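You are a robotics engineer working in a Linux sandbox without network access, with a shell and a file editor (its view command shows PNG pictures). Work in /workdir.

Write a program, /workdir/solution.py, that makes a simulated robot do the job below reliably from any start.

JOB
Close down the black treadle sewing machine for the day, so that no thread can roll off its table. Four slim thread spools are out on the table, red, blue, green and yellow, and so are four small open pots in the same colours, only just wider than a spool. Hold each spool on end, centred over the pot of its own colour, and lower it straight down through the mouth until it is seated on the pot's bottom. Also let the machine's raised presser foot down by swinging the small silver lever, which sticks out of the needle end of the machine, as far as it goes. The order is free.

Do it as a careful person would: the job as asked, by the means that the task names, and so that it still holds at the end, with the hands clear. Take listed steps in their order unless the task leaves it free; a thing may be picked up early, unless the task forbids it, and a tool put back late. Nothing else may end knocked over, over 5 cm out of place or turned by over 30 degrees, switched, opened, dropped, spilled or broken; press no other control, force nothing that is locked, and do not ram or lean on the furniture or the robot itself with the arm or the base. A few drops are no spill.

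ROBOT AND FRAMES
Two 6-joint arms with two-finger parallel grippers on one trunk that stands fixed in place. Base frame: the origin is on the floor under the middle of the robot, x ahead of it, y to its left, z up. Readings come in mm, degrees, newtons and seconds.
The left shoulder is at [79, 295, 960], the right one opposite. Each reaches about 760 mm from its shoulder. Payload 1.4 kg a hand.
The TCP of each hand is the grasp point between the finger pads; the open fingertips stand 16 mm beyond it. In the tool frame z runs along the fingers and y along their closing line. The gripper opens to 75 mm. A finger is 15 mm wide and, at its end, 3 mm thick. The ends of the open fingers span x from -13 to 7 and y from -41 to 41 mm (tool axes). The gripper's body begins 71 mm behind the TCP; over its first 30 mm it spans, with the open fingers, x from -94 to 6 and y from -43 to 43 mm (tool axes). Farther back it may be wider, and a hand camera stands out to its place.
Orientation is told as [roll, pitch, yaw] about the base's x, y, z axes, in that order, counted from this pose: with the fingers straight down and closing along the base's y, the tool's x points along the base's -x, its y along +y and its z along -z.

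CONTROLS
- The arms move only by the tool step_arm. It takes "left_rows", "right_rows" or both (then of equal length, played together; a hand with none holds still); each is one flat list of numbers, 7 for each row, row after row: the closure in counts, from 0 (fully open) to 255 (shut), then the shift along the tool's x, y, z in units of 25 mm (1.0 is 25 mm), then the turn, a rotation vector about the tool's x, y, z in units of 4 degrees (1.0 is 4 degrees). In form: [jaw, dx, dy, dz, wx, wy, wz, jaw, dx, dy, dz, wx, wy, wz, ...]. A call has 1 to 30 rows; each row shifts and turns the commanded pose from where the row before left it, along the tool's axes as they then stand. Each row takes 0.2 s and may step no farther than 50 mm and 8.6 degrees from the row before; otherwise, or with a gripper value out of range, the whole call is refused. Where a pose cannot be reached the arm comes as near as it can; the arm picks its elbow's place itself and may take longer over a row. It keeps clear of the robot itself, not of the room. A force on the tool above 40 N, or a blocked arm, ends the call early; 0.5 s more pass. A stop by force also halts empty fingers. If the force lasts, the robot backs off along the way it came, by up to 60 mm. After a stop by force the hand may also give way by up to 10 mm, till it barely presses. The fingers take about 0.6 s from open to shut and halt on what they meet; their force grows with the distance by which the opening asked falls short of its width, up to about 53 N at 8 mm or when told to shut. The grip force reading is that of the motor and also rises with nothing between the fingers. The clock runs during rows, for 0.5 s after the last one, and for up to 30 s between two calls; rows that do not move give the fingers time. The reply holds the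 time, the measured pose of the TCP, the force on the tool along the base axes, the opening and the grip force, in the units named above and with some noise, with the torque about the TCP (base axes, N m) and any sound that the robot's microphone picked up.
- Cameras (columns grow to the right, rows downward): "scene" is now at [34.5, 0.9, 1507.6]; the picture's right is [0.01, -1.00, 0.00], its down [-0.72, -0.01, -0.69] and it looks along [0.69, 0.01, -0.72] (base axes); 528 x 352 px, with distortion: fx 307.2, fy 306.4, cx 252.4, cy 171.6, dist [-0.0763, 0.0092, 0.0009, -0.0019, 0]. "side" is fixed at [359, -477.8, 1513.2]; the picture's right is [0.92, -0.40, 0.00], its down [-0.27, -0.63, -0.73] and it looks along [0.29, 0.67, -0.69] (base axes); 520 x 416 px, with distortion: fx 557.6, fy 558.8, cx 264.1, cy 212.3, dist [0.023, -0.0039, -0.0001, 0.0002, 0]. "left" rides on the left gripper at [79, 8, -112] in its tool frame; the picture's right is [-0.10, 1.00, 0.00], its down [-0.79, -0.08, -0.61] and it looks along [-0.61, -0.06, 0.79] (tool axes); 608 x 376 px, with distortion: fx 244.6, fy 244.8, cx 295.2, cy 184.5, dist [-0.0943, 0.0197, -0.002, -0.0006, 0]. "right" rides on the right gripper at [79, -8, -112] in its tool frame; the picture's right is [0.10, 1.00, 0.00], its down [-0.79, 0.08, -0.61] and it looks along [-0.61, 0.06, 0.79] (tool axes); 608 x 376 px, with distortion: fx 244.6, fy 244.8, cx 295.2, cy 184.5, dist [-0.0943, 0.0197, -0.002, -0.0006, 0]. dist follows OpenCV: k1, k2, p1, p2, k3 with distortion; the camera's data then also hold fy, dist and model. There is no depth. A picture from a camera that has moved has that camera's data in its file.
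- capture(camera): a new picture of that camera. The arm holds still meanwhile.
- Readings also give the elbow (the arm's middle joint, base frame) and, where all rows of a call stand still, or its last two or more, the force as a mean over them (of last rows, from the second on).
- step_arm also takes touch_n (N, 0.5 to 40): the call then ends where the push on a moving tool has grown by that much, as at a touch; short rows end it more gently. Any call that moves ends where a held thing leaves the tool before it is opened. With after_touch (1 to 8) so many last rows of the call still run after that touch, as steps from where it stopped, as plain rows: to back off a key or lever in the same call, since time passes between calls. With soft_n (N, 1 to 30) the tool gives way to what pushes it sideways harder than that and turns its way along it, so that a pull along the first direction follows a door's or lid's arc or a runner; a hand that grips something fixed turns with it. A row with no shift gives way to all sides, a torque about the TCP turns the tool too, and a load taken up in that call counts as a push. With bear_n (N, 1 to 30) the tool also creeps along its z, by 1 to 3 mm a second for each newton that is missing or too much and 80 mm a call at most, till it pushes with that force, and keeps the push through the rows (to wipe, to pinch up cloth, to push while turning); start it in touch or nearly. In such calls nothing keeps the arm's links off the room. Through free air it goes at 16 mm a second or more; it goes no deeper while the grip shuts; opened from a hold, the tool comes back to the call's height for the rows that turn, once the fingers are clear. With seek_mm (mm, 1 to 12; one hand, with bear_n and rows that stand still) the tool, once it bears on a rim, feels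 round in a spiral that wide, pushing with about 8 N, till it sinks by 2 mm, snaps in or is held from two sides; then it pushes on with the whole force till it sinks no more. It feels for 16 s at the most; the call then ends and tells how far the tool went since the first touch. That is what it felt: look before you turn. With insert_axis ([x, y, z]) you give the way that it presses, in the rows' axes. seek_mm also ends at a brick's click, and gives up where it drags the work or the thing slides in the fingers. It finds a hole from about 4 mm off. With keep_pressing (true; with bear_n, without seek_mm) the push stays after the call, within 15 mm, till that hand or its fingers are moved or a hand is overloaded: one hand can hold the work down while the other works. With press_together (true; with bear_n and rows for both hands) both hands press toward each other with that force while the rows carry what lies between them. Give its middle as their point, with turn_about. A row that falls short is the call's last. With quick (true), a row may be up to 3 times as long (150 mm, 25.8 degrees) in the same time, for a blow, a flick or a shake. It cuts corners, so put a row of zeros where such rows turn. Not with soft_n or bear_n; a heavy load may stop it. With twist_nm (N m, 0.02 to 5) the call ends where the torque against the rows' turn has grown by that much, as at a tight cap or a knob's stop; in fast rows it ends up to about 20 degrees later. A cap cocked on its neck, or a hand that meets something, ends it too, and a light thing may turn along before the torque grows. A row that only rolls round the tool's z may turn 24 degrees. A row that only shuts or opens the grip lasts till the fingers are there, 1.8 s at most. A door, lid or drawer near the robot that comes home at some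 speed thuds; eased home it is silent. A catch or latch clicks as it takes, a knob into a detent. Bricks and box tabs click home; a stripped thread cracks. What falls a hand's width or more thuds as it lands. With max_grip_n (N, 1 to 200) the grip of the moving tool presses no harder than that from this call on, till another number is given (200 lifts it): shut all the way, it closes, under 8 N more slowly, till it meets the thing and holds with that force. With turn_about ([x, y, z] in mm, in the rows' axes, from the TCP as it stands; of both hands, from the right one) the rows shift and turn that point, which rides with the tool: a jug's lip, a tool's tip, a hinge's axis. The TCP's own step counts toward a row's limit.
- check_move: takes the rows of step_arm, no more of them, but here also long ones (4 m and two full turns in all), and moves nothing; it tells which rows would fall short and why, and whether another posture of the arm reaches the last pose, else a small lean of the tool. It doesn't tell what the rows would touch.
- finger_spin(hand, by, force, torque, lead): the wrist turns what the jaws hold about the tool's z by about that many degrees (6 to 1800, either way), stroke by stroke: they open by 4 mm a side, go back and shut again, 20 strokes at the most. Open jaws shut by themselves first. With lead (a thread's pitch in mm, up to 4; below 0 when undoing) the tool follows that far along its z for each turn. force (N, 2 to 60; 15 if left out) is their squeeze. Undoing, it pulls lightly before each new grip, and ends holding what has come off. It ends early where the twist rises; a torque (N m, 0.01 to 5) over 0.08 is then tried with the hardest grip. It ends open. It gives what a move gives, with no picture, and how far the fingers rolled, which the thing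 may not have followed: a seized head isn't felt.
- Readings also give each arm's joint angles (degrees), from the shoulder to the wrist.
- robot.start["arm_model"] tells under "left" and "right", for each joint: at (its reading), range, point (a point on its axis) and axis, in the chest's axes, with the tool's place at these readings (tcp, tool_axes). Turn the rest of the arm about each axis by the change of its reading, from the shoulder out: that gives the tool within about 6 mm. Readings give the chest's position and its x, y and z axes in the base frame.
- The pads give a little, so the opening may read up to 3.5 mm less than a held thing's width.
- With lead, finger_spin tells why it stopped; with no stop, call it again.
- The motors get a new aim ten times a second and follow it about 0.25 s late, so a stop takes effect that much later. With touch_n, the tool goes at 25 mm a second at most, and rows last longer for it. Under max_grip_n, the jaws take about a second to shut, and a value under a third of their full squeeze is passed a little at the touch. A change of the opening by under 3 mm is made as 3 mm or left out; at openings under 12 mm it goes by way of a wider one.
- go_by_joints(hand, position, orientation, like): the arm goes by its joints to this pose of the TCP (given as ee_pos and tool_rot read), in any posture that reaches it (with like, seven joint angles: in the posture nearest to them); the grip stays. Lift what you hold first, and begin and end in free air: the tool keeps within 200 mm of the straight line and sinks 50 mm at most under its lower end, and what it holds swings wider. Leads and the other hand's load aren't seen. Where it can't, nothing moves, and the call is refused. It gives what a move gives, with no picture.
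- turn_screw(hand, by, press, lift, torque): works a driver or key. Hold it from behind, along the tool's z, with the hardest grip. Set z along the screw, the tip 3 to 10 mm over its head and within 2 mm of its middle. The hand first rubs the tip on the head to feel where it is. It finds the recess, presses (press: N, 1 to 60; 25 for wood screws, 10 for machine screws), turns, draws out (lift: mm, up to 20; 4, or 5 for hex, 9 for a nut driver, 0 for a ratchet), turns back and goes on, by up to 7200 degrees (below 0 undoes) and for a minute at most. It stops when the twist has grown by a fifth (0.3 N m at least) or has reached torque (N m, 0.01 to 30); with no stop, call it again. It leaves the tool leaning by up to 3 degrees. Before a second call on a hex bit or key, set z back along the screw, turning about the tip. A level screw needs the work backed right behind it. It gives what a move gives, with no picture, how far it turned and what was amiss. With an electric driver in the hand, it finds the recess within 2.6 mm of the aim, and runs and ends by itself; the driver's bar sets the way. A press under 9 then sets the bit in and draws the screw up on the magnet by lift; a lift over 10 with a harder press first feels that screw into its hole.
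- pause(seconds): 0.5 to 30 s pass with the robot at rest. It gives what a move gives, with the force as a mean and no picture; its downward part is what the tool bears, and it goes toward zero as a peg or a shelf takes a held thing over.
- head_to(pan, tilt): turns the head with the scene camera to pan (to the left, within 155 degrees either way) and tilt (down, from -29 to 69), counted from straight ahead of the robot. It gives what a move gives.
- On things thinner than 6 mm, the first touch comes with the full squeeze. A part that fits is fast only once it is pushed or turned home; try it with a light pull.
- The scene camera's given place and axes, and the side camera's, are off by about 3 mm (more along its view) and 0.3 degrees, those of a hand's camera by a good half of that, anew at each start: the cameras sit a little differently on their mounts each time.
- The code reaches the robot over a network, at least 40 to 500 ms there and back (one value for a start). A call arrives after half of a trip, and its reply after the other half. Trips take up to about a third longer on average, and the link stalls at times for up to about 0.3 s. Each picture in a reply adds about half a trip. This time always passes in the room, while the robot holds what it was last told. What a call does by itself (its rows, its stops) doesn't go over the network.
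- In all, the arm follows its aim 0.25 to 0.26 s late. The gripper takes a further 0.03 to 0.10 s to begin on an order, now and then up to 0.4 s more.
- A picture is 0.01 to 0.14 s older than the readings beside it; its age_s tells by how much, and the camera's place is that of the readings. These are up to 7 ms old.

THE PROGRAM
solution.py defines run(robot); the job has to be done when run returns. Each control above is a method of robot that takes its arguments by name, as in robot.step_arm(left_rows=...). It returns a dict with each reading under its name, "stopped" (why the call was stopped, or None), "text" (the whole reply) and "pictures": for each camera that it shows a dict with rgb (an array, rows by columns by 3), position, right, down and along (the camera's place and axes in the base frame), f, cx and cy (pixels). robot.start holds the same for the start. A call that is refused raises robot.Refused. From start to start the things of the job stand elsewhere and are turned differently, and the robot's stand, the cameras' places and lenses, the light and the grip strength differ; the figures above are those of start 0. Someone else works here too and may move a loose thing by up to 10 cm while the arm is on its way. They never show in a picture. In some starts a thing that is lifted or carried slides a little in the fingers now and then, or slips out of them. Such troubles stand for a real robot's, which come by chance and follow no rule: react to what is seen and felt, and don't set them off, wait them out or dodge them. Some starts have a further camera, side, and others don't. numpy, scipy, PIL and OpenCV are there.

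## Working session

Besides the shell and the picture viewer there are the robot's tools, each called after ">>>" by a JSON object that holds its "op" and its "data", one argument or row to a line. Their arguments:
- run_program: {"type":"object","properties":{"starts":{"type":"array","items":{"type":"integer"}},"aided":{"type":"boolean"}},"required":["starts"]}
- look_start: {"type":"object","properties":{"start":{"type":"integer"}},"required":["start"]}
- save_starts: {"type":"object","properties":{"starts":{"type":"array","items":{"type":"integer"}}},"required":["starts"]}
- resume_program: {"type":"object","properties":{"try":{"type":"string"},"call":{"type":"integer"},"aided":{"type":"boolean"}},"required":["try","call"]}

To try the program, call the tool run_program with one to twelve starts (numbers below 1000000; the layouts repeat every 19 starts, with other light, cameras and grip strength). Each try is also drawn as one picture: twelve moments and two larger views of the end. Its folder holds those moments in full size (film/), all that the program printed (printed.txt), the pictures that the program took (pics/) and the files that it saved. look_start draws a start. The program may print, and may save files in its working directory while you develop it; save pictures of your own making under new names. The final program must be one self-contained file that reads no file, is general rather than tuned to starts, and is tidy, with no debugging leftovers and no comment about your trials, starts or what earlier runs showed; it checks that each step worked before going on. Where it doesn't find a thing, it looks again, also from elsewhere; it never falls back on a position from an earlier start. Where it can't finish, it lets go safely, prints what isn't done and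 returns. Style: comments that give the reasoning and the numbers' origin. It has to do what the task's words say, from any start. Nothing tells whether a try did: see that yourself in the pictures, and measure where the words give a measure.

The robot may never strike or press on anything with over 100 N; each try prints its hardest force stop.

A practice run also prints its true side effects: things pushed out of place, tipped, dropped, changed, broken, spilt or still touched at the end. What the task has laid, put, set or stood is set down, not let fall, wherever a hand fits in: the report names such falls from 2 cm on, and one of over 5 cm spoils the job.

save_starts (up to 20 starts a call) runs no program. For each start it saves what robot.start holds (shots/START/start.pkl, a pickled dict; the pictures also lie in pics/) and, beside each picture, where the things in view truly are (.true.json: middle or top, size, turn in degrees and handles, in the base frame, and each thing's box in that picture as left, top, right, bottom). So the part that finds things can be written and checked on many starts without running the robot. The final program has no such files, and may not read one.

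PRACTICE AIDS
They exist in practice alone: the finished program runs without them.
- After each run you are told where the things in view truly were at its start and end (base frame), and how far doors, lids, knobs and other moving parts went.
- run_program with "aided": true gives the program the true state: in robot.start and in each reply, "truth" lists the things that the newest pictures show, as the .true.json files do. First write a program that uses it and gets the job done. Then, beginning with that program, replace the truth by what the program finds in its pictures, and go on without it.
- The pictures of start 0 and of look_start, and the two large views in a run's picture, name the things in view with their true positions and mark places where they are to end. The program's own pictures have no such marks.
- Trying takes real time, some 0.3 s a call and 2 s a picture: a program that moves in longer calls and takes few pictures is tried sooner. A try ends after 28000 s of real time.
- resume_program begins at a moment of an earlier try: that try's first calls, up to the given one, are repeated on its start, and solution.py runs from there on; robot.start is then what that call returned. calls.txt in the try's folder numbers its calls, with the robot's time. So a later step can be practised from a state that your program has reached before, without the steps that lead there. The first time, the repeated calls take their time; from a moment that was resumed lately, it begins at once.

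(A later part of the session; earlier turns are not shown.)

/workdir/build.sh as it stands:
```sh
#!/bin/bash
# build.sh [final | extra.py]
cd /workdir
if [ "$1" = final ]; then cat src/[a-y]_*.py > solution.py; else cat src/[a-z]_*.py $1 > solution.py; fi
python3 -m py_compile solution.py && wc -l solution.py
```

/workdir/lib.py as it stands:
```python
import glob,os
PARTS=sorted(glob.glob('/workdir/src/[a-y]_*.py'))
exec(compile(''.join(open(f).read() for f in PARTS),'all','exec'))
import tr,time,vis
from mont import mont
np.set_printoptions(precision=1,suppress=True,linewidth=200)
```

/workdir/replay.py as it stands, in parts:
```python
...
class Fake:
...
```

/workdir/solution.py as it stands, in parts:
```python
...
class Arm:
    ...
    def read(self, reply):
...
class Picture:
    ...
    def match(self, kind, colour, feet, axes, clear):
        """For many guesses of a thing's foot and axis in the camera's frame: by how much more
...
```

>>> {"op": "run_program", "data": {
  "starts": [22026,638049,200127,711172],
  "aided": true
}}

```text
start 22026: the program ran to its end; ended at 1135 s after 624 calls; force stops 0; side effects: none; picture: runs/037_start22026/film.png
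truly, at the start (base frame, mm): thread spool middle [457.0, 185.0, 788.0], turned 90.0 degrees; bead pot middle [410.0, 133.0, 779.0], turned -87.0 degrees; thread spool middle [576.0, 125.0, 788.0], turned 33.0 degrees; bead pot middle [516.0, 94.0, 779.0], turned -47.0 degrees; thread spool middle [626.0, 43.0, 788.0], turned 11.0 degrees; bead pot middle [553.0, 36.0, 779.0], turned -94.0 degrees; thread spool middle [667.0, -33.0, 788.0], turned -87.0 degrees; bead pot middle [677.0, -107.0, 779.0], turned 148.0 degrees; treadle machine foot lever middle [686.0, 194.0, 847.0], turned to 50.0 degrees (shut 0.0, open 50.0); red sash middle [254.0, 347.0, 727.0], its own corners [[176.0, 344.0, 605.0], [292.0, 226.0, 761.0], [386.0, 294.0, 762.0], [258.0, 421.0, 627.0]], 54% lying open; tied bundle middle [436.0, 461.0, 798.0], turned -45.0 degrees; treadle machine needle bar middle [718.0, 173.0, 881.0], slid to 0.0 (shut 0.0, open 28.0)
truly, at the end (base frame, mm): thread spool middle [404.0, 132.0, 792.0], turned 79.0 degrees; bead pot middle [404.0, 133.0, 779.0], turned -75.0 degrees; thread spool middle [576.0, 125.0, 788.0], turned 33.0 degrees; bead pot middle [516.0, 94.0, 779.0], turned -47.0 degrees; thread spool middle [626.0, 43.0, 788.0], turned 11.0 degrees; bead pot middle [553.0, 36.0, 779.0], turned -94.0 degrees; thread spool middle [668.0, -117.0, 792.0], turned -89.0 degrees; bead pot middle [669.0, -117.0, 779.0], turned 156.0 degrees; treadle machine foot lever middle [686.0, 194.0, 847.0], turned to 50.0 degrees (shut 0.0, open 50.0); thread cop middle [757.0, -175.0, 831.0], turned -45.0 degrees; thread cop middle [759.0, -179.0, 876.0], turned -45.0 degrees; thread cop middle [782.0, -135.0, 876.0], turned -45.0 degrees; thread cop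 middle [787.0, -135.0, 831.0], turned -45.0 degrees; thread cop middle [755.0, -171.0, 786.0], turned -45.0 degrees; tall plastic jar middle [783.0, -163.0, 887.0], turned -45.0 degrees; thread cop middle [778.0, -135.0, 921.0], turned -45.0 degrees
truly, parts that move: treadle machine foot lever turns from 0 (shut) to 50 (open) degrees: 50 at the start, 50 to 50 on the way, 50 at the end; treadle machine needle bar slides from 0 (shut) to 28 (open) mm: 0 at the start, 0 to 0 on the way, 0 at the end; treadle machine presser foot slides from 0 (shut) to 12 (open) mm: 11.5 at the start, 11.5 to 11.5 on the way, 11.5 at the end
left red reach 385 1(-6) 1(-6) 1(-8) 1(-4) 1(-7) 2(-3) 1(-7) 1(-4) 1(-8) 1(-5) 1(-5) 1(-6) 1(-3) 4(-9)
right yellow reach 649 1(-9) 1(-8) 1(-9) 1(-10) 1(-8) 1(-11) 1(-9) 1(-10) 1(-9) 1(-10) 1(-9) 1(-9) 1(-10) 2(-16)

start 638049: the program ran to its end; ended at 1061 s after 616 calls; force stops 0; side effects: none; picture: runs/037_start638049/film.png
truly, at the start (base frame, mm): thread spool middle [499.0, 105.0, 788.0], turned 46.0 degrees; bead pot middle [507.0, 50.0, 779.0], turned 121.0 degrees; thread spool middle [581.0, 2.0, 788.0], turned 135.0 degrees; bead pot middle [505.0, -15.0, 779.0], turned -58.0 degrees; thread spool middle [574.0, -121.0, 788.0], turned -44.0 degrees; bead pot middle [489.0, -83.0, 779.0], turned -10.0 degrees; thread spool middle [564.0, -199.0, 788.0], turned 49.0 degrees; bead pot middle [476.0, -211.0, 779.0], turned 18.0 degrees; treadle machine foot lever middle [723.0, -48.0, 847.0], turned to 50.0 degrees (shut 0.0, open 50.0); thread cop middle [509.0, -368.0, 921.0], turned -90.0 degrees; thread cop middle [510.0, -363.0, 876.0], turned -90.0 degrees; thread cop middle [554.0, -346.0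, 921.0], turned -90.0 degrees; thread cop middle [511.0, -359.0, 831.0], turned -90.0 degrees; thread cop middle [558.0, -348.0, 876.0], turned -90.0 degrees; tall plastic jar middle [538.0, -370.0, 887.0], turned -90.0 degrees; thread cop middle [551.0, -396.0, 921.0], turned -90.0 degrees
truly, at the end (base frame, mm): thread spool middle [499.0, 105.0, 788.0], turned 46.0 degrees; bead pot middle [507.0, 50.0, 779.0], turned 121.0 degrees; thread spool middle [499.0, -19.0, 792.0], turned 137.0 degrees; bead pot middle [498.0, -19.0, 779.0], turned -62.0 degrees; thread spool middle [574.0, -121.0, 788.0], turned -44.0 degrees; bead pot middle [489.0, -83.0, 779.0], turned -10.0 degrees; thread spool middle [469.0, -214.0, 792.0], turned 49.0 degrees; bead pot middle [469.0, -214.0, 779.0], turned 18.0 degrees; treadle machine foot lever middle [723.0, -48.0, 847.0], turned to 50.0 degrees (shut 0.0, open 50.0); treadle machine needle bar middle [730.0, -85.0, 881.0], slid to 0.0 (shut 0.0, open 28.0); treadle machine presser foot middle [745.0, -85.0, 787.0], slid to 11.5 (shut 0.0, open 12.0); bobbin middle [670.0, -215.0, 771.0], turned -90.0 degrees; red sash middle [525.0, 366.0, 727.0], its own corners [[468.0, 419.0, 605.0], [466.0, 254.0, 761.0], [581.0, 235.0, 762.0], [581.0, 415.0, 627.0]], 54% lying open; thread cop middle [558.0, -348.0, 876.0], turned -90.0 degrees; thread cop middle [554.0, -346.0, 921.0], turned -90.0 degrees; thread cop middle [561.0, -352.0, 831.0], turned -90.0 degrees
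truly, parts that move: treadle machine foot lever turns from 0 (shut) to 50 (open) degrees: 50 at the start, 50 to 50 on the way, 50 at the end; treadle machine needle bar slides from 0 (shut) to 28 (open) mm: 0 at the start, 0 to 0 on the way, 0 at the end; treadle machine presser foot slides from 0 (shut) to 12 (open) mm: 11.5 at the start, 11.5 to 11.5 on the way, 11.5 at the end; treadle machine stitch dial turns from 0 (shut) to 140 (open) degrees: 0 at the start, 0 to 0 on the way, 0 at the end
right yellow reach 425 1(-7) 2(-2) 1(-9) 2(-0) 1(-6) 1(-6) 1(-6) 1(-5) 1(-9) 1(-4) 1(-5) 2(-4) 1(-9) 1(-4)
right blue reach 528 1(-10) 1(-8) 1(-10) 1(-9) 1(-12) 1(-13) 1(-5) 1(-10) 1(-11) 1(-10) 1(-10) 1(-8) 1(-9) 1(-9)

start 200127: the program ran to its end; ended at 1135 s after 599 calls; force stops 0; side effects: none; picture: runs/037_start200127/film.png
truly, at the start (base frame, mm): thread spool middle [457.0, 155.0, 788.0], turned -41.0 degrees; bead pot middle [434.0, 107.0, 779.0], turned -101.0 degrees; thread spool middle [509.0, 122.0, 788.0], turned -67.0 degrees; bead pot middle [484.0, 57.0, 779.0], turned 20.0 degrees; thread spool middle [601.0, 78.0, 788.0], turned 122.0 degrees; bead pot middle [569.0, 5.0, 779.0], turned -110.0 degrees; thread spool middle [655.0, -121.0, 788.0], turned -65.0 degrees; bead pot middle [731.0, -64.0, 779.0], turned -143.0 degrees; treadle machine foot lever middle [687.0, 194.0, 847.0], turned to 50.0 degrees (shut 0.0, open 50.0); tied bundle middle [436.0, 461.0, 798.0], turned -45.0 degrees; red sash middle [254.0, 347.0, 727.0], its own corners [[176.0, 344.0, 605.0], [292.0, 226.0, 761.0], [386.0, 294.0, 762.0], [258.0, 421.0, 627.0]], 54% lying open; pattern box middle [618.0, 519.0, 812.0], turned -45.0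 degrees
truly, at the end (base frame, mm): thread spool middle [421.0, 100.0, 792.0], turned -39.0 degrees; bead pot middle [422.0, 99.0, 779.0], turned -103.0 degrees; thread spool middle [509.0, 122.0, 788.0], turned -67.0 degrees; bead pot middle [484.0, 57.0, 779.0], turned 20.0 degrees; thread spool middle [601.0, 78.0, 788.0], turned 122.0 degrees; bead pot middle [569.0, 5.0, 779.0], turned -110.0 degrees; thread spool middle [723.0, -64.0, 792.0], turned -66.0 degrees; bead pot middle [723.0, -65.0, 779.0], turned -136.0 degrees; treadle machine foot lever middle [687.0, 194.0, 847.0], turned to 50.0 degrees (shut 0.0, open 50.0); thread cop middle [782.0, -135.0, 876.0], turned -45.0 degrees; thread cop middle [786.0, -135.0, 831.0], turned -45.0 degrees; thread cop middle [778.0, -135.0, 921.0], turned -45.0 degrees; thread cop middle [757.0, -175.0, 831.0], turned -45.0 degrees; tall plastic jar middle [783.0, -164.0, 887.0], turned -45.0 degrees; thread cop middle [791.0, -136.0, 786.0], turned -45.0 degrees; thread cop middle [759.0, -179.0, 876.0], turned -45.0 degrees
truly, parts that move: treadle machine foot lever turns from 0 (shut) to 50 (open) degrees: 50 at the start, 50 to 50 on the way, 50 at the end; treadle machine needle bar slides from 0 (shut) to 28 (open) mm: 0 at the start, 0 to 0 on the way, 0 at the end; treadle machine presser foot slides from 0 (shut) to 12 (open) mm: 11.5 at the start, 11.5 to 11.5 on the way, 11.5 at the end
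right red reach 553 1(-9) 1(-10) 1(-9) 1(-12) 1(-9) 1(-10) 1(-11) 1(-10) 1(-11) 1(-10) 1(-11) 1(-10) 1(-10) 1(-11)
right yellow reach 711 1(-9) 1(-8) 1(-9) 1(-9) 1(-7) 1(-6) 1(-6) 1(-7) 1(-6) 1(-7) 1(-9) 1(-10) 1(-8) 1(-5)

start 711172: the program ran to its end; ended at 1104 s after 689 calls; force stops 0; side effects: none; picture: runs/037_start711172/film.png
truly, at the start (base frame, mm): thread spool middle [490.0, 193.0, 788.0], turned -165.0 degrees; bead pot middle [463.0, 117.0, 779.0], turned -174.0 degrees; thread spool middle [559.0, 140.0, 788.0], turned 7.0 degrees; bead pot middle [495.0, 57.0, 779.0], turned -45.0 degrees; thread spool middle [639.0, 33.0, 788.0], turned 30.0 degrees; bead pot middle [579.0, 8.0, 779.0], turned 42.0 degrees; thread spool middle [665.0, -61.0, 788.0], turned 41.0 degrees; bead pot middle [721.0, -83.0, 779.0], turned 156.0 degrees; treadle machine foot lever middle [687.0, 194.0, 847.0], turned to 50.0 degrees (shut 0.0, open 50.0); tied bundle middle [436.0, 461.0, 798.0], turned -45.0 degrees; red sash middle [254.0, 347.0, 727.0], its own corners [[176.0, 344.0, 605.0], [292.0, 226.0, 761.0], [386.0, 294.0, 762.0], [258.0, 421.0, 627.0]], 54% lying open; pattern box middle [618.0, 519.0, 812.0], turned -45.0 degrees
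truly, at the end (base frame, mm): thread spool middle [460.0, 120.0, 792.0], turned -167.0 degrees; bead pot middle [460.0, 120.0, 779.0], turned -158.0 degrees; thread spool middle [559.0, 140.0, 788.0], turned 7.0 degrees; bead pot middle [495.0, 57.0, 779.0], turned -45.0 degrees; thread spool middle [639.0, 33.0, 788.0], turned 30.0 degrees; bead pot middle [579.0, 8.0, 779.0], turned 42.0 degrees; thread spool middle [719.0, -85.0, 792.0], turned 41.0 degrees; bead pot middle [719.0, -86.0, 779.0], turned 177.0 degrees; treadle machine foot lever middle [687.0, 194.0, 847.0], turned to 50.0 degrees (shut 0.0, open 50.0); thread cop middle [782.0, -135.0, 876.0], turned -45.0 degrees; thread cop middle [786.0, -135.0, 831.0], turned -45.0 degrees; thread cop middle [757.0, -175.0, 831.0], turned -45.0 degrees; tall plastic jar middle [783.0, -164.0, 887.0], turned -45.0 degrees; thread cop middle [759.0, -179.0, 876.0], turned -45.0 degrees; thread cop middle [778.0, -135.0, 921.0], turned -45.0 degrees; thread cop middle [791.0, -136.0, 786.0], turned -45.0 degrees
truly, parts that move: treadle machine foot lever turns from 0 (shut) to 50 (open) degrees: 50 at the start, 50 to 50 on the way, 50 at the end; treadle machine needle bar slides from 0 (shut) to 28 (open) mm: 0 at the start, 0 to 0 on the way, 0 at the end; treadle machine presser foot slides from 0 (shut) to 12 (open) mm: 11.5 at the start, 11.5 to 11.5 on the way, 11.5 at the end
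left red reach 446 1(-8) 1(-9) 1(-7) 1(-9) 1(-10) 1(-10) 1(-9) 1(-11) 1(-6) 1(-5) 1(-9) 1(-11) 1(-7) 1(-5)
right yellow reach 693 1(-12) 1(-7) 1(-6) 1(-7) 1(-5) 1(-6) 1(-6) 2(-4) 1(-6) 2(-7) 2(-11) 3(-7) 4(-3) 2(-7)
```

```bash
cd /workdir && ./build.sh final && cp solution.py final_v5.py
cat > t64.py <<'E'
import replay,re,sys,glob,numpy as np
np.set_printoptions(precision=1,suppress=True,linewidth=200)
run=sys.argv[1]; F=replay.Fake(run); L=open(glob.glob(f'runs/{run}*/trace.txt')[0]).read().split('\n')
on=False; steps=0; out=[]; prev=None
for i,l in enumerate(L):
    if l.startswith('== enter'): on='yellow' in l; out.append('|')
    if re.match(r'\d+ step',l): steps+=1
    m=re.match(r'(\d+) LOOK left.*rel \[(.*?)\].*tilt \[(.*?)\]',l)
    if m and on:
        n=int(m[1]); rel,tilt=(np.array(m[k].split(),float) for k in (2,3))
        T=F.log[n][2].get('truth') or []
        sp=[t for t in T if t['name']=='thread spool' and t['centre'][2]>795]; po=[t for t in T if t['name']=='bead pot']
        if sp and po:
            s=max(sp,key=lambda t:t['centre'][2]); p=min(po,key=lambda t:np.hypot(*(np.array(t['centre'])-s['centre'])[:2]))
            o=np.array(p['centre'][:2])-[60,-300]; o=o/np.linalg.norm(o); d=np.array(s['centre'],float)-p['centre']
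            d=np.array([d[:2]@o,d[:2]@[-o[1],o[0]],d[2]-47]); d[:2]-=28*np.radians(tilt)
            if steps>=3 and rel[2]<3 and prev is not None and 2<prev[0][2]<13: out.append(f'\n n{n} steps{steps} before est{prev[0]} true{prev[1]} after est{rel} true{d} lean{tilt[0]:.0f}'.replace('  ',' '))
            prev=(rel,d)
        steps=0
print(''.join(out)[-2600:])
E
python3 t64.py 037_start711172
```

```text
1742 solution.py
7 -0.3 5. ] after est[ 0.7 -0.3 -12.3] true[ 0.4 -0.6 -11. ] lean-4|
 n337 steps3 before est[2.9 0. 4.3] true[ 3.2 -0.1 7. ] after est[ 0. -0.3 -8.4] true[-0.2 -0.5 -6. ] lean-4|
 n363 steps3 before est[ 3.1 -0.  4.8] true[ 3.2 -0.5 7. ] after est[-1.1 -0.1 -7.6] true[-0.9 -0.6 -6. ] lean-5|
 n383 steps3 before est[3.8 0.4 4.9] true[4.4 0.2 8. ] after est[-1.  0. -7.8] true[ 0.3 0.1 -6. ] lean-5|
 n400 steps3 before est[ 3.8 -0.2 2.7] true[3.4 0.1 4. ] after est[-0.9 -0.4 -7.5] true[ 0. -1.3 -6. ] lean-5|
 n414 steps3 before est[ 4.1 -0.3 8.2] true[ 4.6 0.6 11. ] after est[-0.7 -0.2 -8.7] true[ 0. -0.5 -7. ] lean-5|
 n431 steps3 before est[5.2 0.2 7.9] true[ 5.8 -0.3 11. ] after est[-0.5 -0.5 -9.1] true[ 0.5 -0. -7. ] lean-5|
 n446 steps4 before est[2.4 0.4 5.2] true[ 3. -0. 8.] after est[-3.9 -0.4 -1.5] true[-3.8 -0.1 1. ] lean-5
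 n459 steps4 before est[4.1 0.1 8.2] true[ 3.8 0.4 10. ] after est[-1.1 -0.1 -7.3] true[ 0.5 0.1 -5. ] lean-8|
 n476 steps3 before est[ 1.6 -0.  6.1] true[1.9 0. 9. ] after est[ -1.2 -0.4 -10.2] true[-0.4 -0.7 -8. ] lean-4|
 n496 steps3 before est[5.6 0.4 7. ] true[ 6.1 0.7 10. ] after est[-2.4 -0.1 -1.2] true[-2.9 0.2 1. ] lean-6
 n511 steps3 before est[2.9 0. 7.2] true[ 3.3 -0.1 10. ] after est[-1.1 -0. -8.9] true[ 0.2 -0.5 -7. ] lean-8|
 n526 steps4 before est[ 3.5 -0.2 8. ] true[ 4.1 -0.4 11. ] after est[-0.3 -0.6 -1.6] true[-1.4 0.1 1. ] lean-6
 n535 steps3 before est[ 4.5 -0.4 8.2] true[ 4.7 0. 10. ] after est[-0.4 -0.2 -9.4] true[ 0.6 -0. -7. ] lean-8|
 n552 steps3 before est[4.1 0.1 7.2] true[ 4.4 0.6 10. ] after est[-2.6 0. -1.2] true[-3.4 -0.1 1. ] lean-6
 n564 steps3 before est[3.5 0.1 7.8] true[2.9 0.4 9. ] after est[-2.8 0.3 -0.2] true[-3.5 0.5 2. ] lean-10
 n573 steps3 before est[2.4 0.2 5. ] true[1.9 1. 7. ] after est[-0.6 0. -9. ] true[ 0.3 -0.9 -7. ] lean-8|
 n590 steps3 before est[6.2 0.4 8.7] true[ 7.2 0.8 12. ] after est[-3.6 1. -1.8] true[-3.5 2.  1. ] lean-6
 n603 steps4 before est[4. 0.3 7.5] true[ 4.2 1.1 10. ] after est[-6.4 0.2 -1.1] true[-5.8 0.2 1. ] lean-9
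 n612 steps3 before est[2. 0.7 4.5] true[2.8 0.6 6. ] after est[-4.3 0.2 -0.3] true[-4.6 0.8 1. ] lean-9
 n630 steps3 before est[ 2. -0.8 4.2] true[ 3.3 -0.1 7. ] after est[ -0.3  0.1 -14.3] true[ 0.2 -0.5 -12. ] lean-8|
 n650 steps3 before est[5.9 0.4 8.7] true[ 5.9 0.6 12. ] after est[-3.3 0.6 -1.9] true[-4.  1.4 1. ] lean-5
 n662 steps3 before est[ 3.5 -0.3 7.5] true[ 3.5 -0.5 10. ] after est[-0.5 -0.3 -9.7] true[ 0.2 -0.8 -8. ] lean-8|
 n679 steps3 before est[2.6 0.4 4.8] true[2.7 0.6 8. ] after est[ -0.9 -0.5 -10.8] true[ 0.3 0.1 -8. ] lean-5
```

```bash
cd /workdir && cmp solution.py final_v5.py && for i in 0 10; do OMP_NUM_THREADS=1 timeout 250 python3 mock.py $i 2>&1 | tail -1 | cut -c1-200; done; cmp solution.py final_v5.py && python3 - <<'E'
import glob,random,os
used={int(d.split('start')[1]) for d in glob.glob('runs/*_start*')}|{int(d) for d in os.listdir('shots') if d.isdigit()}
random.seed(55); out=[]
for L in [10,12,5,2,0,6,17,1,3,8,13,16, 4,7,9,11,14,15,18,2,5,10,12,0]:
    while True:
        s=random.randrange(1000,1000000)
        if s%19==L and s not in used: out.append(s); used.add(s); break
print(out[:12]); print(out[12:])
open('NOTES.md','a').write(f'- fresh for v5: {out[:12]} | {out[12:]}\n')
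E
grep -n -i -E "open\(|pickle|truth|note\(|trial|start [0-9]|run 0" solution.py | head
```

```text
search ok
search ok
[193696, 426448, 811514, 599053, 170924, 275905, 587307, 219850, 28370, 39965, 858642, 824122]
[682693, 909100, 575253, 987555, 104229, 594601, 120763, 9103, 269786, 883206, 981210, 72162]
```

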